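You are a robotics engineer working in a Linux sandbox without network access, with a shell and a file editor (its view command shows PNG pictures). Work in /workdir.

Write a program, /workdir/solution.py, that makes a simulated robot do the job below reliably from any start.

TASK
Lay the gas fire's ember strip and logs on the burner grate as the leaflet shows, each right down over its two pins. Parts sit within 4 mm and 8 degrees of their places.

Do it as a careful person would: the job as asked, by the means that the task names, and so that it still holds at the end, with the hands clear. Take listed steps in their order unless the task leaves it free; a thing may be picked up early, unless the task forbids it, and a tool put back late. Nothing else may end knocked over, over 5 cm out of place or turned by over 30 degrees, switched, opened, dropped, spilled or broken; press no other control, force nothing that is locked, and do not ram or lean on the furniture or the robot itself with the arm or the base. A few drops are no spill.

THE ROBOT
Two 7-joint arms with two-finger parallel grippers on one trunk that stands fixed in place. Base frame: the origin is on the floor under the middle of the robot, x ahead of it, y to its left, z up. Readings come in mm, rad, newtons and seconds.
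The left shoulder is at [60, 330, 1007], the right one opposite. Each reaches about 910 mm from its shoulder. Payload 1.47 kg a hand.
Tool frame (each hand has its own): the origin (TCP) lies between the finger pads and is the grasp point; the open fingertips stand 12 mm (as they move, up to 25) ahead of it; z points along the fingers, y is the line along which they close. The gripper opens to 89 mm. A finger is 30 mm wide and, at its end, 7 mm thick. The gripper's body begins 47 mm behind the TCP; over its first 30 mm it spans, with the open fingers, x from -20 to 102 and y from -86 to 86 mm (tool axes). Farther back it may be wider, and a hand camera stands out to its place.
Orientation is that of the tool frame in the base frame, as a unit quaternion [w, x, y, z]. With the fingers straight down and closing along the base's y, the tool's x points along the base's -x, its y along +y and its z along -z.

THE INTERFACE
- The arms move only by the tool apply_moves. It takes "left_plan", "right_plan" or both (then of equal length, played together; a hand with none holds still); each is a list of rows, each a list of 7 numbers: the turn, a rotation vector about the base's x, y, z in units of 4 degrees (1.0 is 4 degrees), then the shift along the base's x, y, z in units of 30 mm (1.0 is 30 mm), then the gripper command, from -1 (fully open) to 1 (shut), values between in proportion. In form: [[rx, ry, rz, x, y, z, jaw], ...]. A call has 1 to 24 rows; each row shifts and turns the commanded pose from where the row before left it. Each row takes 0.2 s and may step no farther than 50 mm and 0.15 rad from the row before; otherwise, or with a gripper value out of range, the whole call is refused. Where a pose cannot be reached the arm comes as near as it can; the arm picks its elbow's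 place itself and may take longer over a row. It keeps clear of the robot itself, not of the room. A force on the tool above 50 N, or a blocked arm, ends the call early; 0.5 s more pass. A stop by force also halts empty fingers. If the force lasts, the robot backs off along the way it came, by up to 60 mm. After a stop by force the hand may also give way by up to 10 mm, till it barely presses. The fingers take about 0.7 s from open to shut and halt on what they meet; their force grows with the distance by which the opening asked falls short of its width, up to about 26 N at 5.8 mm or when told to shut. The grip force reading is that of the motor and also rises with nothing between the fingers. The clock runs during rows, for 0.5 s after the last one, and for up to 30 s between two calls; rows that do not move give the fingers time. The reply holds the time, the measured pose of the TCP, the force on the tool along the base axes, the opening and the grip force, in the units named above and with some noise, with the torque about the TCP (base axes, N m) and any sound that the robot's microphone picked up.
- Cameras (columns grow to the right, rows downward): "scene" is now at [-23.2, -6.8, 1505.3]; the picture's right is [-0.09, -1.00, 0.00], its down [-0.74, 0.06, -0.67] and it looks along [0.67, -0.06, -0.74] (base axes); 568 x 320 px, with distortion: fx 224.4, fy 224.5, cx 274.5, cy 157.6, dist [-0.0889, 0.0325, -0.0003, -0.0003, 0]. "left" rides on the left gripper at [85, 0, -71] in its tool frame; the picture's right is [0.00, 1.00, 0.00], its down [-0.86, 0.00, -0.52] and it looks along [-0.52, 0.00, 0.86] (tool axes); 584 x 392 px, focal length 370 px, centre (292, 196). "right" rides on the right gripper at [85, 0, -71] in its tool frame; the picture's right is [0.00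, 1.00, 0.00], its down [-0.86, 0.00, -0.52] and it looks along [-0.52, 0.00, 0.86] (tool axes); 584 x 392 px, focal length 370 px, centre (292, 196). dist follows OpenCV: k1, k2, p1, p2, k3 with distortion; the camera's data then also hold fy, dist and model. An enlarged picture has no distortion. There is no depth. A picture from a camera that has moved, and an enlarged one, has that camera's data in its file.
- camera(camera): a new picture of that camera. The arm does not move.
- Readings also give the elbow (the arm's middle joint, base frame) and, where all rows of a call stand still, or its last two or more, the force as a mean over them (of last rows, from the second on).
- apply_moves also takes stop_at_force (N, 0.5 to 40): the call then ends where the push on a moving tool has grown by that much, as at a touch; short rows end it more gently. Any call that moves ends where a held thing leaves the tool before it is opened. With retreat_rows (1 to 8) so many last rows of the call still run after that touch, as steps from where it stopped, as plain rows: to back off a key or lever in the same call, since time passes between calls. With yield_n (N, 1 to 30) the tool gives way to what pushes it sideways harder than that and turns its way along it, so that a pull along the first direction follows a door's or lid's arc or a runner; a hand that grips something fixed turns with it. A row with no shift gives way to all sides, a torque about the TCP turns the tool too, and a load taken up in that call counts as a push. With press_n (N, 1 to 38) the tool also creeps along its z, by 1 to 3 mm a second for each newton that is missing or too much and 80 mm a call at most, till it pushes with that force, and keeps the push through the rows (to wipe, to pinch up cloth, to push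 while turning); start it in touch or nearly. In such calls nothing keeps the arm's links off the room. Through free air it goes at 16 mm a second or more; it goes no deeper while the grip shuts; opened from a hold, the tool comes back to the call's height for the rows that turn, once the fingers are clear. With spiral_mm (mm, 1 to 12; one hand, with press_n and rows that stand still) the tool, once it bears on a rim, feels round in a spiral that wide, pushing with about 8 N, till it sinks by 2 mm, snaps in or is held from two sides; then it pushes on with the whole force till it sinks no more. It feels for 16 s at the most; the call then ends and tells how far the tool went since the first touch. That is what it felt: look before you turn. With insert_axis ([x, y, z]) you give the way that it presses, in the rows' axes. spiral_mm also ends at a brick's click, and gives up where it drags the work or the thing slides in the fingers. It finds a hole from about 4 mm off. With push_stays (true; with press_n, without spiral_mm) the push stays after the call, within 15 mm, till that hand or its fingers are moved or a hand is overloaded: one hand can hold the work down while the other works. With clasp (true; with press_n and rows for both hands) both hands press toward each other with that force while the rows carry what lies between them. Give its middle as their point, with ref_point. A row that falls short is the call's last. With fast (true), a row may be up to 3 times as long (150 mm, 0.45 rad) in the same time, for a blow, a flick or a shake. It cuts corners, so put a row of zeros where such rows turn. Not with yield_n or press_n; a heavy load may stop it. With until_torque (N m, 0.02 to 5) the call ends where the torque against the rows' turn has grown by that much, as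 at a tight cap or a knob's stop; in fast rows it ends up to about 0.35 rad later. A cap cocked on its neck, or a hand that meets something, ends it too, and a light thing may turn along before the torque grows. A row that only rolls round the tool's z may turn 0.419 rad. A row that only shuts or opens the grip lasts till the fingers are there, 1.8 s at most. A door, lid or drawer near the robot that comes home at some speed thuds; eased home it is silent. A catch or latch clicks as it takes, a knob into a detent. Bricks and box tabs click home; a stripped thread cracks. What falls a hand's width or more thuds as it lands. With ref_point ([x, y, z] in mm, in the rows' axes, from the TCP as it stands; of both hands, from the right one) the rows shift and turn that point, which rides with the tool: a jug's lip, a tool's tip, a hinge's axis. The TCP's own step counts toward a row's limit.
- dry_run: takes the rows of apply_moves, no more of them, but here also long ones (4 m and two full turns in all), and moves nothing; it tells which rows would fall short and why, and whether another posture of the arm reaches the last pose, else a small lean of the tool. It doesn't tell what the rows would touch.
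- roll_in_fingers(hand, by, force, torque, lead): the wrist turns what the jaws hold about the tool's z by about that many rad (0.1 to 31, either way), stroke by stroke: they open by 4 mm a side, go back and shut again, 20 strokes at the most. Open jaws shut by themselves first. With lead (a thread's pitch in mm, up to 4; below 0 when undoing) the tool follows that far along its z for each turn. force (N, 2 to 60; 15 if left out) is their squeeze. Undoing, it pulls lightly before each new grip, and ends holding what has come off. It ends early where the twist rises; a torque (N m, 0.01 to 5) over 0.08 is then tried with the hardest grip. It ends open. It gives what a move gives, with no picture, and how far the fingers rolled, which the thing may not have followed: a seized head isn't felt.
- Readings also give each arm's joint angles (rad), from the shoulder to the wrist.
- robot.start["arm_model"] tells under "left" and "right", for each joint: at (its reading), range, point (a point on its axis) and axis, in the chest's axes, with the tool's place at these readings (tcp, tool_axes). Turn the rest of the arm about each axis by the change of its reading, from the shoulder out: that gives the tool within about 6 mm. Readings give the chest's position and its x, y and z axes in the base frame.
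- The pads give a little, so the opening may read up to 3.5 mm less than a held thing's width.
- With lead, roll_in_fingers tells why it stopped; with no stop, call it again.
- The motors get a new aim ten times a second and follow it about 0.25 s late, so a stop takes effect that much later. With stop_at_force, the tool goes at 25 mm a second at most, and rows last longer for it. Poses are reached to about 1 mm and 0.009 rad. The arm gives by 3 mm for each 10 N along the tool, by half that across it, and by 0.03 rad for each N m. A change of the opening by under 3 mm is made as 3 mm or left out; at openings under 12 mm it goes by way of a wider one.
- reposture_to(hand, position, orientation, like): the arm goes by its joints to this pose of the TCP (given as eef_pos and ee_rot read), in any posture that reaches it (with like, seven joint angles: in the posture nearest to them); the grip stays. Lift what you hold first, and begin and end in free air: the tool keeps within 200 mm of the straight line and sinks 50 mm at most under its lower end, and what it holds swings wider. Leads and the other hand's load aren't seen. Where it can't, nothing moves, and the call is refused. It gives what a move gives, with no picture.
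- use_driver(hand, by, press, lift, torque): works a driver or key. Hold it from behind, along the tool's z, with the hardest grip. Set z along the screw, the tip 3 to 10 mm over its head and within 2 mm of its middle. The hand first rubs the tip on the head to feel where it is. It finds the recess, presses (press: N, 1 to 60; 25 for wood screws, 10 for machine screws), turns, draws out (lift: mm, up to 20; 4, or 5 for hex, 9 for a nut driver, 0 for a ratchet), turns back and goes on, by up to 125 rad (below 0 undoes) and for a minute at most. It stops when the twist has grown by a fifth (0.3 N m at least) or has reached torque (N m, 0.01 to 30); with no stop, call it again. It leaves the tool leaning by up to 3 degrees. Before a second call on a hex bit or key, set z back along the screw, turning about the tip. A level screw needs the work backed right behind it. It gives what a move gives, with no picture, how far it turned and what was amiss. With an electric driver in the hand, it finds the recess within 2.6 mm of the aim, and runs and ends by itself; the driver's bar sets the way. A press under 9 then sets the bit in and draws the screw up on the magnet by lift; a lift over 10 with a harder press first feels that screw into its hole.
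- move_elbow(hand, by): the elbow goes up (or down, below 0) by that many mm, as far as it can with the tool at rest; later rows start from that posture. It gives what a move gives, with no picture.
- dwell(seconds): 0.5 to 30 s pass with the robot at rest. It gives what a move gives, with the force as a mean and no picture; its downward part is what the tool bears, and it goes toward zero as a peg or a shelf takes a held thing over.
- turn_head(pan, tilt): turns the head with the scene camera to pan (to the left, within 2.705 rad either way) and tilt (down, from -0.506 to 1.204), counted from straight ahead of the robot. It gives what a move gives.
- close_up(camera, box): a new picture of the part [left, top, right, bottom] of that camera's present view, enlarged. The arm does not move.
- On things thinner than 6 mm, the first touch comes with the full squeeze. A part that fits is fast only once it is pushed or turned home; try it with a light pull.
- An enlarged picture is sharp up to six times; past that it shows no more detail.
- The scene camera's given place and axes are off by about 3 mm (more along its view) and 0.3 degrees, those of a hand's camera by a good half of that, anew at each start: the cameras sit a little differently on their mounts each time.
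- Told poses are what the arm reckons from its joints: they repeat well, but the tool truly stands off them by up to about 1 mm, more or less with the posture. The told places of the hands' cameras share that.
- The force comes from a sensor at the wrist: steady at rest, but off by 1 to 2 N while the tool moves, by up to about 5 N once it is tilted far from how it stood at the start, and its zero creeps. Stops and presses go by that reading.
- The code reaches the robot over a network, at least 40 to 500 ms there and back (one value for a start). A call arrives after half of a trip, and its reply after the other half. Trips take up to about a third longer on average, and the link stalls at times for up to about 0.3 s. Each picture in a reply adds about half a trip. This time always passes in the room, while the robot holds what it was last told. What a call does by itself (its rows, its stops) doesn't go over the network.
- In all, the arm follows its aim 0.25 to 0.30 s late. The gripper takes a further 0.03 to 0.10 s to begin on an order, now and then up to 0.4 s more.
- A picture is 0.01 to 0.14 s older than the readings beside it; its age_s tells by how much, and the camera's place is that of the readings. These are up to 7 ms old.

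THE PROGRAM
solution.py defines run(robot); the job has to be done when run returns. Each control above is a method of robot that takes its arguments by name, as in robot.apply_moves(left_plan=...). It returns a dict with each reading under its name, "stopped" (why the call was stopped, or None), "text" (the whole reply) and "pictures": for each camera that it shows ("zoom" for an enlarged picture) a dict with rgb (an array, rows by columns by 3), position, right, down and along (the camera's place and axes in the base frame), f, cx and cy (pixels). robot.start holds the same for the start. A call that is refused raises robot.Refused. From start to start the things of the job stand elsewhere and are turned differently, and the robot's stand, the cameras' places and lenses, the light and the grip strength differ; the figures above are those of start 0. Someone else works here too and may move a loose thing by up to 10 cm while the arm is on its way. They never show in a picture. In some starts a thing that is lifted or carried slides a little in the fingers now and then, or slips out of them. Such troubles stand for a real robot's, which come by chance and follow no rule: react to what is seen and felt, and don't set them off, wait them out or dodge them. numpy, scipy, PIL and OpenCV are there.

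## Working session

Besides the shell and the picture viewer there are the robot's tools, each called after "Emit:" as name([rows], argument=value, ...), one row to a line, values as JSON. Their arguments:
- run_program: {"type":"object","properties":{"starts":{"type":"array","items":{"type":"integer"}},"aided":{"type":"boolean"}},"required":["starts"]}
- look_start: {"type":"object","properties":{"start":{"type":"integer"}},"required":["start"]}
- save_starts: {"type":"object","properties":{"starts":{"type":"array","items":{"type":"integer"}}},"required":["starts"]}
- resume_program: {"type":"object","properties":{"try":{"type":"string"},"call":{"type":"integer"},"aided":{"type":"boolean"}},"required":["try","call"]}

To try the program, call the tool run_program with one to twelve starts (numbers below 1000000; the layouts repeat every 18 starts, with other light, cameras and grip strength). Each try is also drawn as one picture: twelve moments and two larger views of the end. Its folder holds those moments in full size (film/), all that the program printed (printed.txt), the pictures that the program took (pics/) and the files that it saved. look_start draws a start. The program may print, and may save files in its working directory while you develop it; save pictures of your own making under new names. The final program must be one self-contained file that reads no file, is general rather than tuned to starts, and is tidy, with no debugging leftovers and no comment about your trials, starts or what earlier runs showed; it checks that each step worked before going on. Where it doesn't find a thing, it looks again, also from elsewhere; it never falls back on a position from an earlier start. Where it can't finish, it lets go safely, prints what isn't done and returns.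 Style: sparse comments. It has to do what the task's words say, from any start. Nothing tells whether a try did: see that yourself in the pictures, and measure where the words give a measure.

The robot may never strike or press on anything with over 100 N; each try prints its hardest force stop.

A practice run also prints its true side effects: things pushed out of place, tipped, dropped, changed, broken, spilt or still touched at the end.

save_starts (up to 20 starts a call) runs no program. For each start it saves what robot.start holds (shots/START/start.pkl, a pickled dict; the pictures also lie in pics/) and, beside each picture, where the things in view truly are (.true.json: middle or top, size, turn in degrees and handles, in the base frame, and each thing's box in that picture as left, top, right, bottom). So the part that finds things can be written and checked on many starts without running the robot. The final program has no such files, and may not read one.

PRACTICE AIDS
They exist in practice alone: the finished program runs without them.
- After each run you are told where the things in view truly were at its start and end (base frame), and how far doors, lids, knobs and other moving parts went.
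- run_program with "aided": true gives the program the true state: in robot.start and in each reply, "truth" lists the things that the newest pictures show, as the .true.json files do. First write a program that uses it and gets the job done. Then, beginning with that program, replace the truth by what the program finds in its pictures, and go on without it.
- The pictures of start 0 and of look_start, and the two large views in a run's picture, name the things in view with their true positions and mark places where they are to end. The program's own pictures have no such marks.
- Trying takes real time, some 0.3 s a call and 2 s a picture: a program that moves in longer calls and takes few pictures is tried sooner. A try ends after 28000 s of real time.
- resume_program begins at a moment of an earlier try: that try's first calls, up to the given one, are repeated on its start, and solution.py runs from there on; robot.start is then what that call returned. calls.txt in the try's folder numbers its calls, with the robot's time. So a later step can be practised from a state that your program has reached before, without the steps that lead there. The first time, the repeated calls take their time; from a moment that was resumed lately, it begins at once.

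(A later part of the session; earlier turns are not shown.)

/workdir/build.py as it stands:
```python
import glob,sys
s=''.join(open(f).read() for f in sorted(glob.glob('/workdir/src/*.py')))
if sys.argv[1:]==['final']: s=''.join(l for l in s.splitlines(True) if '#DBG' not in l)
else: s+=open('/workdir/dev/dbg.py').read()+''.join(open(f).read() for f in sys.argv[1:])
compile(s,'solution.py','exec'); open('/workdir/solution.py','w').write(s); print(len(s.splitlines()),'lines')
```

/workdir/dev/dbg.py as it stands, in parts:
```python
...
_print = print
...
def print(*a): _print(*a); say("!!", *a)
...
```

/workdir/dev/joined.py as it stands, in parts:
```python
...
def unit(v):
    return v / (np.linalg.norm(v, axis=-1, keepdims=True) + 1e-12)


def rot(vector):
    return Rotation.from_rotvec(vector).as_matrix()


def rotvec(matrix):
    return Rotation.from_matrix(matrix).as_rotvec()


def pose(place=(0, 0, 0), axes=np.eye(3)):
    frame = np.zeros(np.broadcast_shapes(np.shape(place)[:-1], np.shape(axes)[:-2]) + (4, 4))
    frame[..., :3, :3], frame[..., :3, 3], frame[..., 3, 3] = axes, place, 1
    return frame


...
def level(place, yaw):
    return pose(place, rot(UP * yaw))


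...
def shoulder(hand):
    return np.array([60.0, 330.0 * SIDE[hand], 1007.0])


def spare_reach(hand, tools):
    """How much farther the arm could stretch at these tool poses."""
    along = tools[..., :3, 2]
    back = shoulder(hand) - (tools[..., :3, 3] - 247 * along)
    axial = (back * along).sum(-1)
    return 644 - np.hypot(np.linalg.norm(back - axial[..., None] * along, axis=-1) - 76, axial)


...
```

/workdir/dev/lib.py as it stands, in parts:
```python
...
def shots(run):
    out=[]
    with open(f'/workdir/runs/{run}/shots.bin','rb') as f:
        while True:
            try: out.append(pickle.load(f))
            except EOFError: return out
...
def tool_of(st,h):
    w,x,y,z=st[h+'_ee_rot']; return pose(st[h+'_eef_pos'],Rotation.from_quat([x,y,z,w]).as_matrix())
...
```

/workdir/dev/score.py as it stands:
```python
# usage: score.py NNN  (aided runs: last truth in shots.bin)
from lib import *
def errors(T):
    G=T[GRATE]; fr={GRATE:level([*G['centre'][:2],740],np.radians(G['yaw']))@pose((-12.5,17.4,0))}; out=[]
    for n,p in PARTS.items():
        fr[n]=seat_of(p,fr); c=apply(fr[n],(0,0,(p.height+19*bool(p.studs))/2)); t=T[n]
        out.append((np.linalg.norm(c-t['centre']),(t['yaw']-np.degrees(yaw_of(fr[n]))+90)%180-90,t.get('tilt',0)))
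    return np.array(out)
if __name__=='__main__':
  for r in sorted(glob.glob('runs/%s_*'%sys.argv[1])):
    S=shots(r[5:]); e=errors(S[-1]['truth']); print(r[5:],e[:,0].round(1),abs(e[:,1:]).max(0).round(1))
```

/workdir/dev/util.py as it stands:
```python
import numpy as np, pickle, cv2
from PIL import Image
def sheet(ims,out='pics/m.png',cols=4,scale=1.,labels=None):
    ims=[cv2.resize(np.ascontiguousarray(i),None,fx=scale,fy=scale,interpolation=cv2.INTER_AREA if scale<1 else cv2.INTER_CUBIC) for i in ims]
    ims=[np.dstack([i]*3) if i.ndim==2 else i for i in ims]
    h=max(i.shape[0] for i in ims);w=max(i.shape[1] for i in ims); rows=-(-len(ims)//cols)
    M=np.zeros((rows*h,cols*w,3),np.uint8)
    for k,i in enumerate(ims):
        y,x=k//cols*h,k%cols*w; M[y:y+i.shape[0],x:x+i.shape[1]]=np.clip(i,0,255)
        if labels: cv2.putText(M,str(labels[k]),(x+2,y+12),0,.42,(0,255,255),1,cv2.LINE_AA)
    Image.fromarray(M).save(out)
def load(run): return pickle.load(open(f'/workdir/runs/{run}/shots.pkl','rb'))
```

Emit:
run_program(starts=[37,38,39,40,43,44,45,46,47,51,52,53], aided=true)

```text
start 37: the program ran to its end; ended at 540 s after 411 calls; force stops 0; side effects: none; picture: runs/019_start37/film.png
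truly, at the start (base frame, mm): burner grate middle [648.0, -125.0, 778.0], turned -89.0 degrees; ember strip middle [746.0, 244.0, 751.0], turned -7.0 degrees; long oak log middle [749.0, 133.0, 773.0], turned 1.0 degrees; charred log middle [627.0, -605.0, 773.0], turned 102.0 degrees; split log middle [640.0, -372.0, 773.0], turned 6.0 degrees; birch log middle [677.0, -472.0, 767.0], turned -1.0 degrees; grey log middle [575.0, 368.0, 767.0], turned -56.0 degrees; thin branch middle [916.0, -491.0, 753.0], turned 152.0 degrees
truly, at the end (base frame, mm): burner grate middle [648.0, -125.0, 778.0], turned -89.0 degrees; ember strip middle [582.0, -114.0, 801.0], turned -88.0 degrees; long oak log middle [729.0, -110.0, 823.0], turned 91.0 degrees; charred log middle [629.0, 0.0, 823.0], turned -89.0 degrees; split log middle [634.0, -188.0, 823.0], turned 91.0 degrees; birch log middle [679.0, -29.0, 865.0], turned -32.0 degrees; grey log middle [682.0, -174.0, 865.0], turned -164.0 degrees; thin branch middle [681.0, -102.0, 887.0], turned 91.0 degrees
Setback: the fingers met something over the ember strip.
Setback: the left hand didn't arrive: out of reach.
Setback: the left hand didn't arrive: out of reach.
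All seven parts are down over their pins.
laid 7 calls 411 real 694

start 38: the program ran to its end; ended at 568 s after 412 calls; force stops 0; side effects: none; picture: runs/019_start38/film.png
truly, at the start (base frame, mm): burner grate middle [655.0, -128.0, 778.0], turned -89.0 degrees; ember strip middle [677.0, 255.0, 751.0], turned 14.0 degrees; long oak log middle [724.0, 145.0, 773.0], turned 4.0 degrees; charred log middle [656.0, -589.0, 773.0], turned -74.0 degrees; split log middle [632.0, -375.0, 773.0], turned 0.0 degrees; birch log middle [602.0, -445.0, 767.0], turned -5.0 degrees; grey log middle [684.0, 394.0, 767.0], turned -17.0 degrees; thin branch middle [842.0, -222.0, 753.0], turned -104.0 degrees
truly, at the end (base frame, mm): burner grate middle [655.0, -128.0, 778.0], turned -89.0 degrees; ember strip middle [590.0, -118.0, 801.0], turned -88.0 degrees; long oak log middle [735.0, -114.0, 823.0], turned 91.0 degrees; charred log middle [637.0, -4.0, 823.0], turned 91.0 degrees; split log middle [640.0, -191.0, 823.0], turned 91.0 degrees; birch log middle [685.0, -33.0, 865.0], turned -32.0 degrees; grey log middle [688.0, -177.0, 865.0], turned 15.0 degrees; thin branch middle [686.0, -105.0, 887.0], turned -89.0 degrees
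Setback: the left hand didn't arrive: out of reach.
Setback: the left hand didn't arrive: out of reach.
Setback: the left hand didn't arrive: out of reach.
All seven parts are down over their pins.
laid 7 calls 412 real 719

start 39: the program ran to its end; ended at 424 s after 295 calls; force stops 0; side effects: none; picture: runs/019_start39/film.png
truly, at the start (base frame, mm): burner grate middle [671.0, -164.0, 778.0], turned -85.0 degrees; ember strip middle [685.0, 187.0, 751.0], turned 179.0 degrees; long oak log middle [710.0, 95.0, 773.0], turned 0.0 degrees; charred log middle [663.0, -663.0, 773.0], turned 179.0 degrees; split log middle [626.0, -413.0, 773.0], turned 3.0 degrees; birch log middle [661.0, -522.0, 767.0], turned -28.0 degrees; grey log middle [649.0, 298.0, 767.0], turned 57.0 degrees; thin branch middle [864.0, -233.0, 753.0], turned -87.0 degrees; drip pan middle [575.0, 874.0, 745.0], turned -90.0 degrees; drip pan middle [663.0, 874.0, 745.0], turned -90.0 degrees
truly, at the end (base frame, mm): burner grate middle [671.0, -164.0, 778.0], turned -85.0 degrees; ember strip middle [605.0, -156.0, 801.0], turned -85.0 degrees; long oak log middle [750.0, -145.0, 823.0], turned 95.0 degrees; charred log middle [645.0, -40.0, 823.0], turned -85.0 degrees; split log middle [661.0, -228.0, 823.0], turned 95.0 degrees; birch log middle [696.0, -67.0, 865.0], turned -28.0 degrees; grey log middle [708.0, -212.0, 865.0], turned 19.0 degrees; thin branch middle [701.0, -139.0, 887.0], turned -85.0 degrees
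All seven parts are down over their pins.
laid 7 calls 295 real 553

start 40: the program ran to its end; ended at 524 s after 292 calls; force stops 0; side effects: none; picture: runs/019_start40/film.png
truly, at the start (base frame, mm): burner grate middle [685.0, -117.0, 778.0], turned -83.0 degrees; ember strip middle [690.0, 224.0, 751.0], turned -2.0 degrees; long oak log middle [701.0, 150.0, 773.0], turned 5.0 degrees; charred log middle [614.0, -564.0, 773.0], turned -43.0 degrees; split log middle [696.0, -377.0, 773.0], turned 3.0 degrees; birch log middle [671.0, -454.0, 767.0], turned -8.0 degrees; grey log middle [729.0, 334.0, 767.0], turned 70.0 degrees; thin branch middle [854.0, -570.0, 753.0], turned 161.0 degrees
truly, at the end (base frame, mm): burner grate middle [685.0, -117.0, 778.0], turned -83.0 degrees; ember strip middle [618.0, -114.0, 801.0], turned -83.0 degrees; long oak log middle [764.0, -95.0, 823.0], turned 97.0 degrees; charred log middle [654.0, 5.0, 823.0], turned 96.0 degrees; split log middle [676.0, -181.0, 823.0], turned -83.0 degrees; birch log middle [706.0, -19.0, 865.0], turned -26.0 degrees; grey log middle [723.0, -162.0, 865.0], turned 21.0 degrees; thin branch middle [715.0, -91.0, 887.0], turned -83.0 degrees
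All seven parts are down over their pins.
laid 7 calls 292 real 634

start 43: the program ran to its end; ended at 487 s after 298 calls; force stops 0; side effects: none; picture: runs/019_start43/film.png
truly, at the start (base frame, mm): burner grate middle [681.0, -95.0, 778.0], turned -92.0 degrees; ember strip middle [711.0, 232.0, 751.0], turned -1.0 degrees; long oak log middle [704.0, 160.0, 773.0], turned 0.0 degrees; charred log middle [630.0, -593.0, 773.0], turned 34.0 degrees; split log middle [668.0, -372.0, 773.0], turned 0.0 degrees; birch log middle [669.0, -454.0, 767.0], turned 13.0 degrees; grey log middle [691.0, 351.0, 767.0], turned 74.0 degrees; thin branch middle [853.0, -505.0, 753.0], turned 80.0 degrees
truly, at the end (base frame, mm): burner grate middle [681.0, -95.0, 778.0], turned -92.0 degrees; ember strip middle [617.0, -81.0, 801.0], turned -92.0 degrees; long oak log middle [762.0, -86.0, 823.0], turned 88.0 degrees; charred log middle [671.0, 30.0, 823.0], turned 88.0 degrees; split log middle [664.0, -157.0, 823.0], turned 88.0 degrees; birch log middle [717.0, -2.0, 865.0], turned -35.0 degrees; grey log middle [713.0, -147.0, 865.0], turned 12.0 degrees; thin branch middle [715.0, -75.0, 887.0], turned 88.0 degrees
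All seven parts are down over their pins.
laid 7 calls 298 real 607

start 44: the program ran to its end; ended at 486 s after 321 calls; force stops 0; side effects: none; picture: runs/019_start44/film.png
truly, at the start (base frame, mm): burner grate middle [717.0, 15.0, 778.0], turned 1.0 degrees; ember strip middle [669.0, 276.0, 751.0], turned 2.0 degrees; long oak log middle [727.0, 213.0, 773.0], turned 0.0 degrees; charred log middle [591.0, -531.0, 773.0], turned 147.0 degrees; split log middle [628.0, -248.0, 773.0], turned 2.0 degrees; birch log middle [661.0, -416.0, 767.0], turned -13.0 degrees; grey log middle [709.0, 433.0, 767.0], turned -33.0 degrees; thin branch middle [818.0, -379.0, 753.0], turned -106.0 degrees
truly, at the end (base frame, mm): burner grate middle [717.0, 15.0, 778.0], turned 1.0 degrees; ember strip middle [706.0, -51.0, 801.0], turned 1.0 degrees; long oak log middle [703.0, 95.0, 823.0], turned 1.0 degrees; charred log middle [594.0, -3.0, 823.0], turned -179.0 degrees; split log middle [781.0, 1.0, 823.0], turned 1.0 degrees; birch log middle [624.0, 45.0, 865.0], turned 59.0 degrees; grey log middle [767.0, 48.0, 865.0], turned -74.0 degrees; thin branch middle [695.0, 47.0, 887.0], turned -179.0 degrees
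Setback: the fingers met something over the long oak log.
All seven parts are down over their pins.
laid 7 calls 321 real 600

start 45: the program ran to its end; ended at 371 s after 291 calls; force stops 0; side effects: none; picture: runs/019_start45/film.png
truly, at the start (base frame, mm): burner grate middle [677.0, -119.0, 778.0], turned 86.0 degrees; ember strip middle [748.0, 220.0, 751.0], turned 6.0 degrees; long oak log middle [748.0, 131.0, 773.0], turned -1.0 degrees; charred log middle [664.0, -643.0, 773.0], turned 156.0 degrees; split log middle [635.0, -361.0, 773.0], turned -1.0 degrees; birch log middle [640.0, -510.0, 767.0], turned -39.0 degrees; grey log middle [681.0, 300.0, 767.0], turned -5.0 degrees; thin branch middle [908.0, -516.0, 753.0], turned 179.0 degrees
truly, at the end (base frame, mm): burner grate middle [677.0, -119.0, 778.0], turned 86.0 degrees; ember strip middle [741.0, -135.0, 801.0], turned 86.0 degrees; long oak log middle [596.0, -125.0, 823.0], turned -94.0 degrees; charred log middle [684.0, -244.0, 823.0], turned 86.0 degrees; split log middle [696.0, -57.0, 823.0], turned 86.0 degrees; birch log middle [637.0, -209.0, 865.0], turned -37.0 degrees; grey log middle [648.0, -66.0, 865.0], turned 10.0 degrees; thin branch middle [642.0, -138.0, 887.0], turned -94.0 degrees
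All seven parts are down over their pins.
laid 7 calls 291 real 500

start 46: the program ran to its end; ended at 496 s after 293 calls; force stops 0; side effects: none; picture: runs/019_start46/film.png
truly, at the start (base frame, mm): burner grate middle [696.0, -63.0, 778.0], turned -94.0 degrees; ember strip middle [699.0, 280.0, 751.0], turned 2.0 degrees; long oak log middle [742.0, 200.0, 773.0], turned -1.0 degrees; charred log middle [732.0, -601.0, 773.0], turned -87.0 degrees; split log middle [647.0, -314.0, 773.0], turned -1.0 degrees; birch log middle [665.0, -411.0, 767.0], turned -1.0 degrees; grey log middle [656.0, 377.0, 767.0], turned 23.0 degrees; thin branch middle [878.0, -445.0, 753.0], turned 97.0 degrees
truly, at the end (base frame, mm): burner grate middle [696.0, -63.0, 778.0], turned -94.0 degrees; ember strip middle [632.0, -46.0, 801.0], turned -94.0 degrees; long oak log middle [778.0, -57.0, 823.0], turned -94.0 degrees; charred log middle [690.0, 63.0, 823.0], turned 86.0 degrees; split log middle [676.0, -124.0, 823.0], turned 86.0 degrees; birch log middle [736.0, 27.0, 865.0], turned -37.0 degrees; grey log middle [724.0, -115.0, 865.0], turned 10.0 degrees; thin branch middle [730.0, -44.0, 887.0], turned -94.0 degrees
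All seven parts are down over their pins.
laid 7 calls 293 real 610

start 47: the program ran to its end; ended at 609 s after 380 calls; force stops 0; side effects: none; picture: runs/019_start47/film.png
truly, at the start (base frame, mm): burner grate middle [663.0, -162.0, 778.0], turned -89.0 degrees; ember strip middle [777.0, 201.0, 751.0], turned 6.0 degrees; long oak log middle [712.0, 102.0, 773.0], turned 1.0 degrees; charred log middle [650.0, -626.0, 773.0], turned 21.0 degrees; split log middle [625.0, -420.0, 773.0], turned -1.0 degrees; birch log middle [603.0, -521.0, 767.0], turned -9.0 degrees; grey log middle [703.0, 346.0, 767.0], turned 36.0 degrees; thin branch middle [882.0, -516.0, 753.0], turned -99.0 degrees
truly, at the end (base frame, mm): burner grate middle [663.0, -162.0, 778.0], turned -89.0 degrees; ember strip middle [598.0, -152.0, 801.0], turned -88.0 degrees; long oak log middle [743.0, -148.0, 823.0], turned 91.0 degrees; charred log middle [645.0, -37.0, 823.0], turned 91.0 degrees; split log middle [648.0, -225.0, 823.0], turned 91.0 degrees; birch log middle [692.0, -67.0, 865.0], turned -32.0 degrees; grey log middle [695.0, -212.0, 865.0], turned 16.0 degrees; thin branch middle [695.0, -140.0, 887.0], turned -89.0 degrees
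Setback: the left hand didn't arrive: stopped in row 8 (left hand): the held thing left the tool; the commanded pose is now the measured one.
All seven parts are down over their pins.
laid 7 calls 380 real 740

start 51: the program ran to its end; ended at 397 s after 296 calls; force stops 0; side effects: none; picture: runs/019_start51/film.png
truly, at the start (base frame, mm): burner grate middle [652.0, -153.0, 778.0], turned -92.0 degrees; ember strip middle [704.0, 186.0, 751.0], turned 0.0 degrees; long oak log middle [710.0, 99.0, 773.0], turned -1.0 degrees; charred log middle [645.0, -679.0, 773.0], turned -125.0 degrees; split log middle [720.0, -420.0, 773.0], turned 1.0 degrees; birch log middle [623.0, -549.0, 767.0], turned 1.0 degrees; grey log middle [694.0, 297.0, 767.0], turned 57.0 degrees; thin branch middle [815.0, -260.0, 753.0], turned 92.0 degrees; drip pan middle [575.0, 874.0, 745.0], turned -90.0 degrees; drip pan middle [663.0, 874.0, 745.0], turned -90.0 degrees; drip pan middle [575.0, 962.0, 745.0], turned -90.0 degrees
truly, at the end (base frame, mm): burner grate middle [652.0, -153.0, 778.0], turned -92.0 degrees; ember strip middle [588.0, -139.0, 801.0], turned -91.0 degrees; long oak log middle [733.0, -143.0, 823.0], turned 89.0 degrees; charred log middle [640.0, -28.0, 823.0], turned -91.0 degrees; split log middle [635.0, -216.0, 823.0], turned -91.0 degrees; birch log middle [688.0, -60.0, 865.0], turned -34.0 degrees; grey log middle [684.0, -205.0, 865.0], turned 13.0 degrees; thin branch middle [685.0, -132.0, 887.0], turned 89.0 degrees
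All seven parts are down over their pins.
laid 7 calls 296 real 527

start 52: the program ran to its end; ended at 538 s after 378 calls; force stops 0; side effects: none; picture: runs/019_start52/film.png
truly, at the start (base frame, mm): burner grate middle [700.0, -109.0, 778.0], turned -89.0 degrees; ember strip middle [733.0, 240.0, 751.0], turned 2.0 degrees; long oak log middle [750.0, 147.0, 773.0], turned -6.0 degrees; charred log middle [753.0, -577.0, 773.0], turned 86.0 degrees; split log middle [641.0, -358.0, 773.0], turned 176.0 degrees; birch log middle [716.0, -455.0, 767.0], turned 0.0 degrees; grey log middle [713.0, 334.0, 767.0], turned -33.0 degrees; thin branch middle [878.0, -368.0, 753.0], turned 180.0 degrees
truly, at the end (base frame, mm): burner grate middle [700.0, -109.0, 778.0], turned -89.0 degrees; ember strip middle [635.0, -99.0, 801.0], turned -89.0 degrees; long oak log middle [779.0, -95.0, 823.0], turned 91.0 degrees; charred log middle [681.0, 16.0, 823.0], turned -89.0 degrees; split log middle [686.0, -173.0, 823.0], turned -89.0 degrees; birch log middle [729.0, -15.0, 865.0], turned -32.0 degrees; grey log middle [733.0, -159.0, 865.0], turned 16.0 degrees; thin branch middle [731.0, -87.0, 887.0], turned -88.0 degrees
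All seven parts are down over their pins.
laid 7 calls 378 real 680

start 53: the program ran to its end; ended at 494 s after 367 calls; force stops 0; side effects: none; picture: runs/019_start53/film.png
truly, at the start (base frame, mm): burner grate middle [711.0, -165.0, 778.0], turned -94.0 degrees; ember strip middle [688.0, 211.0, 751.0], turned 176.0 degrees; long oak log middle [723.0, 87.0, 773.0], turned -2.0 degrees; charred log middle [567.0, -598.0, 773.0], turned 93.0 degrees; split log middle [663.0, -417.0, 773.0], turned 4.0 degrees; birch log middle [671.0, -564.0, 767.0], turned -88.0 degrees; grey log middle [712.0, 324.0, 767.0], turned -56.0 degrees; thin branch middle [837.0, -584.0, 753.0], turned 55.0 degrees
truly, at the end (base frame, mm): burner grate middle [711.0, -165.0, 778.0], turned -94.0 degrees; ember strip middle [646.0, -148.0, 801.0], turned 86.0 degrees; long oak log middle [792.0, -159.0, 823.0], turned 86.0 degrees; charred log middle [705.0, -40.0, 823.0], turned 86.0 degrees; split log middle [691.0, -227.0, 823.0], turned 86.0 degrees; birch log middle [750.0, -74.0, 865.0], turned -37.0 degrees; grey log middle [740.0, -217.0, 865.0], turned 11.0 degrees; thin branch middle [745.0, -146.0, 887.0], turned 86.0 degrees
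Setback: the right hand didn't arrive: stopped in row 5 (right hand): the held thing left the tool; the commanded pose is now the measured one.
All seven parts are down over their pins.
laid 7 calls 367 real 635
```

```bash
cd /workdir; python3 dev/score.py 019; for s in 37 38; do echo == $s; grep -E -B4 -A2 "out of reach" runs/019_start$s/log.txt | cut -c1-190; done; grep -h "found\|stroke" runs/019*/log.txt | cut -c1-130
```

```text
019_start37 [0.6 1.3 0.6 1.6 0.8 1.8 0.9] [1. 0.]
019_start38 [1.5 0.7 1.  1.  0.9 1.4 1.4] [1. 0.]
019_start39 [1.2 0.8 0.7 1.  1.2 1.1 0.8] [0.6 0. ]
019_start40 [1.6 0.7 1.5 0.8 1.  1.1 0.4] [1. 0.]
019_start43 [1.1 0.8 0.7 1.1 1.5 0.7 0.9] [0.6 0. ]
019_start44 [0.6 0.7 1.4 1.9 1.  1.8 0.5] [1.1 0. ]
019_start45 [1.1 1.  1.1 1.  1.  1.6 1. ] [0.6 0. ]
019_start46 [0.3 1.2 0.7 0.8 1.2 1.6 0.6] [0.6 0. ]
019_start47 [1.5 0.7 1.  0.8 1.7 2.2 0.5] [1. 0.]
019_start51 [1.1 0.6 1.3 1.3 1.5 0.7 0.5] [1.1 0. ]
019_start52 [1.5 1.6 1.4 1.6 1.  2.1 1.4] [1. 0.]
019_start53 [0.7 1.  1.  1.1 0.5 0.6 0.6] [0.4 0. ]
== 37
   #213 lookout t279 err [-0.2 -0.6 -0.1] [0.2 0.1 0. ] F [-0.1, 0.2, 0.1] o 58.8 q4,7 [2.248, -2.208]  
   #217 down t284 err [-1.   0.4 -0.7] [0.2 0.1 0.2] F [-0.4, 0.1, 0.1] o 58.8 q4,7 [2.201, -2.321]  
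   #218 shut 39.0 t286 err [-0.9  0.7 -0.6] [0.2 0.  0.2] F [0.2, 0.3, 0.0] o 39.3 q4,7 [2.201, -2.321]  
     like 0.88 (-0.4 -0.0 -0.0|0.0 0.0 0.0) -1:(-0.7 0.0) +1:(-0.3 -0.0) | true(0.3 0.2 0.5 yaw 0.4 tilt 0)
!! Setback: the left hand didn't arrive: out of reach.
   #222 setback t296 err [0. 0. 0.] [0. 0. 0.] F [-0.1, 0.4, -0.9] o 39.3 q4,7 [0.483, -2.07]  
     like 0.96 (0.4 0.0 0.1|0.1 0.4 -0.0) -1:(-1.0 0.1) +1:(-0.5 -0.0) | +1:(0.2 0.1) true(-0.8 -0.3 -0.1 yaw 0.1 tilt 0)
--
   #254 lookout t338 err [-0.3 -0.1 -0.3] [-0.2  0.1 -0.1] F [-0.3, 0.4, -0.3] o 58.5 q4,7 [2.241, -2.21]  
   #258 down t344 err [ 0.1  0.1 -0.6] [-0.2  0.1 -0. ] F [-0.2, 0.3, 0.0] o 58.5 q4,7 [2.196, -2.318]  
   #259 shut 39.0 t346 err [ 0.  -0.1 -0.7] [-0.3  0.   0.1] F [0.0, 0.6, 0.3] o 39.3 q4,7 [2.196, -2.321]  
     like 0.88 (-0.1 0.1 -0.0|0.0 0.0 0.2) -1:(-0.6 -0.0) +1:(-0.3 -0.0) | true(0.4 -0.0 0.5 yaw 0.5 tilt 0)
!! Setback: the left hand didn't arrive: out of reach.
   #263 setback t355 err [0. 0. 0.] [0. 0. 0.] F [-0.3, 0.4, -1.2] o 39.3 q4,7 [0.501, -2.068]  
     like 0.97 (0.1 -0.1 -0.2|-0.3 0.4 -0.0) -1:(-1.0 0.1) +1:(-0.6 -0.0) | +1:(0.2 0.1) true(-0.5 -0.6 0.6 yaw 0.2 tilt 0)
== 38
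   #180 lookout t253 err [ 0.6  0.3 -0.3] [ 0.1 -0.  -0.2] F [0.5, 0.4, 0.1] o 58.8 q4,7 [2.313, -1.962]  
   #184 down t259 err [ 0.2  0.4 -0.4] [ 0.1 -0.   0.2] F [0.3, 0.2, 0.0] o 58.8 q4,7 [2.049, -2.173]  
   #185 shut 39.0 t260 err [ 0.4  0.1 -0.4] [ 0.1 -0.   0.2] F [0.2, 0.3, 0.1] o 39.6 q4,7 [2.049, -2.175]  
     like 0.90 (0.5 -0.0 0.1|0.0 -0.0 0.1) -1:(-2.7 0.3) | true(-2.1 0.4 0.4 yaw 0.3 tilt 0)
!! Setback: the left hand didn't arrive: out of reach.
   #189 setback t269 err [0. 0. 0.] [0. 0. 0.] F [0.5, 0.6, -0.9] o 39.6 q4,7 [0.415, -2.108]  
     like 0.95 (-0.2 -0.1 -0.2|0.3 0.3 -0.0) -1:(-2.5 0.4) | +1:(-0.2 -0.3) true(-1.1 0.3 -0.4 yaw 1.1 tilt 0)
--
   #221 lookout t312 err [-0.2  0.1 -0.1] [-0.1 -0.1 -0.1] F [0.5, 0.5, 0.0] o 58.8 q4,7 [2.321, -1.97]  
   #225 down t318 err [-0.4 -0.1 -0.4] [-0.1 -0.1  0. ] F [0.3, 0.7, 0.0] o 58.8 q4,7 [2.054, -2.182]  
   #226 shut 39.0 t319 err [-0.5  0.1 -0.2] [-0.1 -0.1  0. ] F [0.6, 0.8, 0.1] o 39.6 q4,7 [2.056, -2.18]  
     like 0.90 (0.2 -0.3 0.0|0.8 0.0 0.1) -1:(-2.1 0.2) | true(-0.9 0.0 0.5 yaw 0.9 tilt 1)
!! Setback: the left hand didn't arrive: out of reach.
   #230 setback t330 err [0. 0. 0.] [0. 0. 0.] F [0.6, 0.5, -0.7] o 39.6 q4,7 [0.421, -2.101]  
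     like 0.91 (-0.5 -0.5 -3.0|0.4 3.0 -0.2) | +1:(-0.1 -0.3) true(-1.0 0.3 -0.2 yaw 0.7 tilt 4)
--
   #262 lookout t370 err [ 0.2 -0.5  0.1] [-0.1 -0.1  0.1] F [0.4, 0.9, 0.1] o 58.8 q4,7 [2.295, -2.494]  
   #266 down t376 err [ 0.1 -0.8  0.2] [-0.1 -0.   0.1] F [0.4, 0.8, 0.4] o 58.8 q4,7 [2.012, -2.55]  
   #267 shut 39.0 t377 err [-0.  -0.4  0.4] [-0.1 -0.   0.1] F [0.2, 0.7, 0.7] o 39.6 q4,7 [2.012, -2.55]  
     like 0.91 (-0.1 -0.4 -0.2|1.3 0.0 -0.1) +1:(-0.4 0.1) | true(0.4 0.1 0.7 yaw 0.1 tilt 1)
!! Setback: the left hand didn't arrive: out of reach.
   #271 setback t386 err [0. 0. 0.] [0. 0. 0.] F [0.3, 0.8, -0.5] o 39.6 q4,7 [0.447, -1.95]  
     grate 0.76 0.73 (-0.1 0.3 0.0|0.0 0.0 0.0)
  found ember strip [815.4 282.1 751. ] roll 0 pitch 0 true(0.6 0.0 0.0 yaw 0.3 tilt 0)
  found grey log [574.6 367.8 758. ] roll 0 pitch 0 true(0.1 0.4 -0.5 yaw -0.4 tilt 0)
  found grey log [573.8 368.7 758. ] roll 0 pitch 0 true(-0.1 0.4 -0.5 yaw -0.3 tilt 0)
  found grey log [683.1 393.3 758. ] roll 0 pitch 0 true(0.6 0.9 -0.5 yaw -0.1 tilt 0)
  found grey log [680.8 393.  758. ] roll 0 pitch 0 true(1.1 0.3 -0.5 yaw -0.1 tilt 0)
  found grey log [683.9  29.6 856. ] roll 0 pitch 0 true(1.1 0.3 -0.5 yaw 0.8 tilt 0)
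  found long oak log [656.3 259.7 764. ] roll 0 pitch 0 true(-0.3 1.3 -0.5 yaw 0.6 tilt 0)
  found ember strip [767.  164.9 751. ] roll 0 pitch 0 true(2.0 0.3 0.0 yaw 0.2 tilt 0)
  found thin branch [ 721.6 -521.8  753. ] roll 0 pitch 0 true(-0.1 -1.6 0.0 yaw 0.4 tilt 0)
  found grey log [725.5 387.4 758. ] roll 0 pitch 0 true(-0.1 0.7 -0.5 yaw 0.2 tilt 0)
  found grey log [773.  306.6 758. ] roll 0 pitch 0 true(0.2 1.1 -0.5 yaw 0.7 tilt 0)
  found thin branch [ 798.1 -511.1  753. ] roll 0 pitch 0 true(0.0 0.1 0.0 yaw 0.1 tilt 0)
```

```bash
cd /workdir; grep -E "grey log" runs/019_start3[78]/log.txt | cut -c1-170; grep -A22 "#271 setback" runs/019_start38/log.txt | cut -c1-170; sed -n '186,191p;268,277p' runs/019_start38/calls.txt | cut -c1-250; ls runs/019_start38
```

```text
runs/019_start37/log.txt:grey log left cost 5.0 f+1 o-25 p+40 r+0 d3 to [ 681.2 -174.3  838. ] 16
runs/019_start37/log.txt:  found grey log [574.6 367.8 758. ] roll 0 pitch 0 true(0.1 0.4 -0.5 yaw -0.4 tilt 0)
runs/019_start37/log.txt:grey log left cost 5.0 f+1 o-25 p+40 r+0 d3 to [ 681.2 -174.3  838. ] 16
runs/019_start37/log.txt:  found grey log [573.8 368.7 758. ] roll 0 pitch 0 true(-0.1 0.4 -0.5 yaw -0.3 tilt 0)
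runs/019_start37/log.txt:grey log left cost 5.4 f-1 o+25 p+40 r+0 d3 to [ 681.2 -174.3  838. ] -164
runs/019_start38/log.txt:grey log left cost 5.1 f+1 o-38 p+40 r+0 d3 to [ 687.1 -177.5  838. ] 15
runs/019_start38/log.txt:  found grey log [683.1 393.3 758. ] roll 0 pitch 0 true(0.6 0.9 -0.5 yaw -0.1 tilt 0)
runs/019_start38/log.txt:grey log left cost 5.1 f+1 o-38 p+40 r+0 d3 to [ 687.1 -177.5  838. ] 15
runs/019_start38/log.txt:  found grey log [680.8 393.  758. ] roll 0 pitch 0 true(1.1 0.3 -0.5 yaw -0.1 tilt 0)
runs/019_start38/log.txt:grey log left cost 5.7 f+1 o-0 p+52 r+0 d3 to [ 687.1 -177.5  838. ] 15
runs/019_start38/log.txt:  found grey log [683.9  29.6 856. ] roll 0 pitch 0 true(1.1 0.3 -0.5 yaw 0.8 tilt 0)
runs/019_start38/log.txt:grey log right cost 1.8 f+1 o+0 p+10 r+0 d13 to [ 687.1 -177.5  838. ] 15
   #271 setback t386 err [0. 0. 0.] [0. 0. 0.] F [0.3, 0.8, -0.5] o 39.6 q4,7 [0.447, -1.95]  
     grate 0.76 0.73 (-0.1 0.3 0.0|0.0 0.0 0.0)
     outline 0.37 holes 5.09
     sightings 8 odds 0.75 -0.02
  found grey log [683.9  29.6 856. ] roll 0 pitch 0 true(1.1 0.3 -0.5 yaw 0.8 tilt 0)
grey log right cost 1.8 f+1 o+0 p+10 r+0 d13 to [ 687.1 -177.5  838. ] 15
   #300 lookout t427 err [ 0.5 -0.1  0.2] [-0.  -0.2 -0.1] F [-0.2, -0.4, -0.1] o 59.5 q4,7 [1.011, 0.534]  
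   #304 down t433 err [ 1.  -0.2 -0.2] [-0.  -0.2 -0.2] F [-0.3, -0.3, -0.1] o 59.5 q4,7 [1.075, 0.534]  
   #305 shut 39.0 t434 err [ 0.8 -0.2 -0.2] [-0.   0.  -0.2] F [-0.3, -0.2, -0.3] o 39.1 q4,7 [1.073, 0.534]  
     like 0.85 (-0.5 -0.5 0.1|0.4 0.0 -0.3) +1:(0.3 -0.2) | true(0.9 1.0 0.4 yaw -0.0 tilt 0)
   #307 carried t439 err [ 0.1 -0.1 -0.5] [0.1 0.2 0. ] F [-0.1, 0.0, -1.3] o 39.1 q4,7 [1.564, -0.023]  
     like 0.91 (0.0 0.5 -0.4|-0.5 -0.4 -0.0) +1:(0.6 -0.6) | -1:(-0.4 0.3) true(1.3 0.4 1.1 yaw -0.3 tilt 0)
   #310 hover t442 err [ 0.4 -0.5 -0.6] [-0.2  0.  -0.2] F [-0.4, -0.6, -1.1] o 39.1 q4,7 [1.574, -0.016]  
     like 0.91 (-0.2 0.7 -0.7|-0.8 -0.3 -0.0) +1:(0.6 -0.8) | -1:(-0.5 0.4) true(1.0 0.3 0.9 yaw -0.3 tilt 0)
   #313 lowered t446 err [ 0.7 -0.3  0.1] [-0.2 -0.2 -0.2] F [0.0, -0.4, 1.2] o 39.1 q4,7 [1.606, -0.016]  
     like 0.89 (-0.1 0.6 -0.5|-0.6 -0.3 -0.0) +1:(0.6 -0.7) | -1:(-0.3 0.3) true(0.7 0.5 1.0 yaw -0.3 tilt 0)
     rise [-0.7 -0.3]
     grate 0.76 0.74 (-0.1 0.3 0.0|0.0 0.0 0.0)
  SEATED 1.1 true(1.9 0.0 -0.5 yaw 0.1 tilt 0)
birch log right cost 2.3 f+1 o+0 p-0 r-0 d13 to [684.7 -34.  838. ] -32
   #329 lookout t460 err [0.2 0.  0.1] [-0.  -0.1 -0.2] F [-0.2, -0.2, -0.3] o 59.3 q4,7 [1.85, -0.105]  
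   #333 down t466 err [ 0.2  0.1 -0.4] [0.  0.  0.2] F [-0.3, -0.4, -0.4] o 59.3 q4,7 [1.894, -0.108]  
   #334 shut 39.0 t468 err [ 0.3  0.1 -0.1] [ 0.1 -0.1  0.1] F [-1.0, -0.1, -0.2] o 39.1 q4,7 [1.895, -0.11]  
186 260.6 s camera
187 266.5 s apply_moves
188 267.9 s apply_moves
189 269.2 s apply_moves
190 274.6 s apply_moves
191 276.3 s apply_moves
268 377.2 s camera
269 383.2 s apply_moves
270 384.7 s apply_moves
271 385.9 s apply_moves
272 386.8 s apply_moves
273 388.7 s apply_moves
274 390.0 s apply_moves
275 394.5 s apply_moves
276 395.6 s apply_moves
277 397.3 s apply_moves
calls.txt
film
film.png
job.pkl
log.txt
pics
printed.txt
shots.bin
solution.py
```

```bash
cd /workdir; cat > dev/e9.py <<'E'

def run(robot):
    s = robot.start
    _print(s["text"][-900:] if False else [l for l in s["text"].split("\n") if not l.startswith(("right_", "chest", "head"))])
    w, x, y, z = s["left_ee_rot"]; T = pose(s["left_eef_pos"], Rotation.from_quat([x, y, z, w]).as_matrix())
    _print(spare_reach("left", T))
E
python3 build.py dev/e9.py
```

```text
1666 lines
```

Emit:
resume_program(try="019_start38", call=189)

```text
start 38: the program ran to its end; ended at 268 s after 0 calls; force stops 0; side effects: ls grey is still touched; picture: runs/020_start38/film.png
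truly, at the start (base frame, mm): burner grate middle [655.0, -128.0, 778.0], turned -89.0 degrees; ember strip middle [677.0, 255.0, 751.0], turned 14.0 degrees; long oak log middle [724.0, 145.0, 773.0], turned 4.0 degrees; charred log middle [656.0, -589.0, 773.0], turned -74.0 degrees; split log middle [632.0, -375.0, 773.0], turned 0.0 degrees; birch log middle [602.0, -445.0, 767.0], turned -5.0 degrees; grey log middle [684.0, 394.0, 767.0], turned -17.0 degrees; thin branch middle [842.0, -222.0, 753.0], turned -104.0 degrees
truly, at the end (base frame, mm): burner grate middle [655.0, -128.0, 778.0], turned -89.0 degrees; ember strip middle [589.0, -118.0, 801.0], turned -89.0 degrees; long oak log middle [735.0, -114.0, 823.0], turned 91.0 degrees; charred log middle [637.0, -3.0, 823.0], turned 91.0 degrees; split log middle [640.0, -191.0, 823.0], turned 91.0 degrees; birch log middle [602.0, -445.0, 767.0], turned -5.0 degrees; grey log middle [684.0, -30.0, 909.0], turned 8.0 degrees; thin branch middle [842.0, -222.0, 753.0], turned -104.0 degrees; leaflet middle [1033.0, -134.0, 873.0], turned -84.0 degrees
['t: 268.0', 'left_eef_pos: [635.1, -35.8, 915.1]', 'left_ee_rot: [-0.02, 0.938, 0.057, 0.341]', 'left_ft_force: [0.3, 0.7, -0.6]', 'left_mean force: [0.36, 0.54, -0.8]', 'left_moment: [-0.08, 0.09, -0.06]', 'left_opening: 39.6', 'left_grasp_force: 27.6', 'left_joint angles: [0.784, 1.182, -0.04, 0.443, 2.59, -1.108, -2.094]', 'left_elbow: [267.0, 126.1, 1069.9]', "left joints allow a turn about the tool's z of: [1.047, -5.236]"]
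140.3867307277426
```

```bash
cd /workdir; cat > dev/t11.py <<'E'
from lib import *
for r in sorted(glob.glob('runs/01[89]_*')):
    S=shots(r[5:]); prev={}
    for p in S:
        st=p['state']; h=p['cam']
        if h=='scene': continue
        hold=st[h+'_grasp_force']>15
        if hold and not prev.get(h): prev[h]=[st]
        elif hold and len(prev[h])==1:
            a=prev[h][0]; prev[h].append(st)
            qa,qb=np.array(a[h+'_joint angles']),np.array(st[h+'_joint angles'])
            if max(abs(qa[4]),abs(qb[4]))>1.0 or min(qa[5],qb[5])<.45: print(r[5:],p['n'],h,qa[2:6],qb[2:6],'spare %.0f %.0f'%(spare_reach(h,tool_of(a,h)),spare_reach(h,tool_of(st,h))))
        elif not hold: prev[h]=None
E
python3 dev/t11.py; python3 - <<'E'
import pickle
s=pickle.load(open('/workdir/shots/0/start.pkl','rb')); print(s['arm_model']['left']['range'])
E
```

```text
018_start36 171 left [-0.04  1.58 -0.14  0.42] [ 0.51  0.82 -0.2   1.06] spare 105 10
018_start36 380 right [0.07 2.13 0.41 0.22] [-0.31  0.86 -0.04  1.14] spare 225 13
018_start41 68 left [-0.14  1.97 -0.38  0.01] [ 0.86  0.82 -0.35  1.07] spare 187 10
018_start41 276 right [0.16 2.09 1.13 0.17] [-0.91  0.86  0.35  1.13] spare 240 13
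018_start42 345 right [-0.09  0.73 -0.19  0.83] [ 0.24  1.93 -0.14  0.24] spare 4 176
018_start48 293 right [0.03 2.17 0.17 0.14] [-0.24  0.88 -0.11  1.14] spare 233 14
018_start48 323 right [0.04 1.06 0.08 0.43] [ 0.68  0.7  -0.07  1.38] spare 30 2
018_start49 217 right [0.15 1.64 0.44 0.26] [-0.2   0.97  0.14  0.64] spare 119 22
018_start49 284 right [0.03 1.99 1.72 0.29] [0.05 0.92 0.69 1.  ] spare 236 19
018_start50 68 left [-0.06  2.1  -0.28  0.2 ] [ 0.04  0.87 -0.3   0.98] spare 215 14
018_start50 175 right [-0.03  2.14 -0.32  0.21] [ 0.07  0.95 -0.24  0.9 ] spare 226 20
018_start50 361 right [0.15 0.79 0.25 0.39] [-0.87  1.78  0.19  0.33] spare 7 143
019_start37 225 left [0.05 2.2  1.17 0.72] [-0.02  2.21  1.15  0.76] spare 265 267
019_start37 266 left [0.06 2.2  1.16 0.73] [-0.12  2.21  1.18  0.79] spare 263 267
019_start37 363 right [-0.1   0.89 -0.19  0.56] [-0.29  1.98 -0.29  0.09] spare 15 189
019_start38 192 left [-0.04  2.05  1.84  0.29] [-0.79  2.11  1.88  0.61] spare 256 262
019_start38 233 left [-0.05  2.06  1.85  0.3 ] [-0.72  2.11  1.87  0.56] spare 258 264
019_start38 367 right [0.14 0.68 0.23 1.04] [-0.05  1.83  0.45  0.41] spare 2 157
019_start39 216 right [0.1  0.89 0.06 0.53] [-0.04  2.08  0.32  0.3 ] spare 14 212
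019_start43 224 right [0.08 1.92 0.35 0.33] [-0.35  0.84 -0.03  1.21] spare 174 11
019_start43 253 right [ 0.05  0.81 -0.04  0.68] [-0.21  1.54 -0.02  0.41] spare 9 98
019_start44 153 right [-0.22  2.22 -0.58 -0.11] [ 0.01  1.02 -0.36  0.69] spare 252 27
019_start44 217 left [0.18 1.76 0.71 0.41] [0.22 0.96 0.32 1.01] spare 147 21
019_start45 246 right [0.05 0.8  0.05 0.79] [0.13 1.93 0.12 0.32] spare 8 175
019_start46 98 left [-0.2   1.67 -0.74  0.35] [ 0.85  0.73 -0.43  0.9 ] spare 130 5
019_start46 189 left [-0.22  2.11 -1.11  0.04] [ 0.2   0.73 -0.66  1.09] spare 246 6
019_start46 219 right [0.23 2.06 0.9  0.04] [-0.87  0.86  0.33  1.07] spare 223 13
019_start51 191 right [0.17 0.82 0.16 0.35] [ 0.06  2.32  0.39 -0.06] spare 10 273
019_start52 329 right [0.04 1.74 0.13 0.35] [-0.25  0.84 -0.11  1.18] spare 135 11
019_start53 68 left [-0.02  1.95 -0.12  0.24] [ 0.54  0.85 -0.19  1.09] spare 178 12
[[-3.05433, 3.05433], [-2.02458, 2.05949], [-3.05433, 3.05433], [-0.05236, 3.15905], [-3.05433, 3.05433], [-1.65806, 3.10669], [-3.05433, 3.05433]]
```

```bash
cd /workdir
cat > dev/t11.py <<'E'
from lib import *
def bend(hand, tools):
    along = tools[..., :3, 2]
    arm = unit(tools[..., :3, 3] - 247 * along - shoulder(hand))
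    forearm = np.arcsin(arm[..., 2]) - np.arccos(1 - (spare_reach(hand, tools).clip(0) + 5) / 649)
    return forearm - np.arctan2(along[..., 2], (along * unit(arm * (1, 1, 0))).sum(-1))
X=[];R=[]
for r in sorted(glob.glob('runs/01[589]_*')):
    S=shots(r[5:]); prev={}
    for p in S:
        st=p['state']; h=p['cam']
        if h=='scene': continue
        q=np.array(st[h+'_joint angles']); T=tool_of(st,h)
        if abs(q[2])<.15: 
            along=T[:3,2]; arm=unit(T[:3,3]-247*along-shoulder(h))
            X.append((np.arctan2(np.sin(q[5])*np.cos(q[4]),np.cos(q[5])),bend(h,T),np.arcsin(arm[2]),np.arccos(1 - (max(0,spare_reach(h, T)) + 5) / 649),np.arctan2(along[2], along@unit(arm*(1,1,0)))))
        hold=st[h+'_grasp_force']>15
        if hold and not prev.get(h): prev[h]=[st]
        elif hold and len(prev[h])==1:
            a=prev[h][0]; prev[h].append(st); R.append((r[5:],p['n'],h,tool_of(a,h),T,np.array(a[h+'_joint angles']),q))
        elif not hold: prev[h]=None
X=np.array(X); pickle.dump((X,R),open('dev/wrist.pkl','wb'))
lo=X[:,0]<.5; print(len(X),(X[lo,0]-X[lo,1]).mean(),(X[lo,0]-X[lo,1]).std(),(X[:,0]-X[:,1]).std())
for run,n,h,A,B,qa,qb in R:
    if run[-2:] in('37','38') and n in (225,266,192,233):
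        s={'37':level((575,368,740),np.radians(-56)),'38':level((684,394,740),np.radians(-17))}[run[-2:]]
        B=level((684,-176,880),np.radians(15.5))@np.linalg.inv(s)@A; run+=' FAIL'
    k=np.linspace(0,1,30)[:,None]; P=A[:3,3]+k*(B-A)[:3,3]; P[:,2]=np.minimum(A[2,3]+20+300*k[:,0],max(B[2,3],A[2,3]+20))
    T=pose(P,rot(k*rotvec(B[:3,:3]@A[:3,:3].T))@A[:3,:3]); b=bend(h,T)+(X[lo,0]-X[lo,1]).mean()
    if b.min()<.15: print(run,n,h,'%.2f %.2f %.2f'%(b[0],b.min(),b[-1]),qa[4:6],qb[4:6])
print(len(R))
E
python3 dev/t11.py
```

```text
984 -0.15452856803728224 0.05962519424709453 0.0425793387504058
015_start15 212 right 0.47 -0.02 -0.02 [0.16 0.35] [ 0.37 -0.05]
015_start16 104 left 0.01 0.01 0.75 [-1.3  0.2] [-0.63  0.8 ]
015_start2 331 right 1.00 0.01 0.01 [0.53 1.02] [1.19 0.21]
015_start9 68 right 0.53 0.14 1.07 [-0.56  0.54] [-0.47  1.08]
018_start41 68 left 0.10 0.10 1.09 [-0.38  0.01] [-0.35  1.07]
018_start41 276 right 0.06 0.06 1.15 [1.13 0.17] [0.35 1.13]
018_start49 284 right -0.13 -0.13 0.93 [1.72 0.29] [0.69 1.  ]
019_start37 FAIL 225 left 0.31 -0.07 1.06 [1.17 0.72] [1.15 0.76]
019_start37 FAIL 266 left 0.32 -0.07 1.04 [1.16 0.73] [1.18 0.79]
019_start37 363 right 0.67 0.13 0.13 [-0.19  0.56] [-0.29  0.09]
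019_start38 FAIL 192 left -0.19 -0.20 1.04 [1.84 0.29] [1.88 0.61]
019_start38 FAIL 233 left -0.19 -0.21 1.05 [1.85 0.3 ] [1.87 0.56]
019_start44 153 right -0.02 -0.02 0.74 [-0.58 -0.11] [-0.36  0.69]
019_start45 68 right 0.52 0.14 1.07 [-0.55  0.53] [-0.46  1.09]
019_start46 189 left 0.01 0.01 1.06 [-1.11  0.04] [-0.66  1.09]
019_start46 219 right 0.05 0.05 1.10 [0.9  0.04] [0.33 1.07]
019_start51 191 right 0.47 -0.02 -0.02 [0.16 0.35] [ 0.39 -0.06]
221
```

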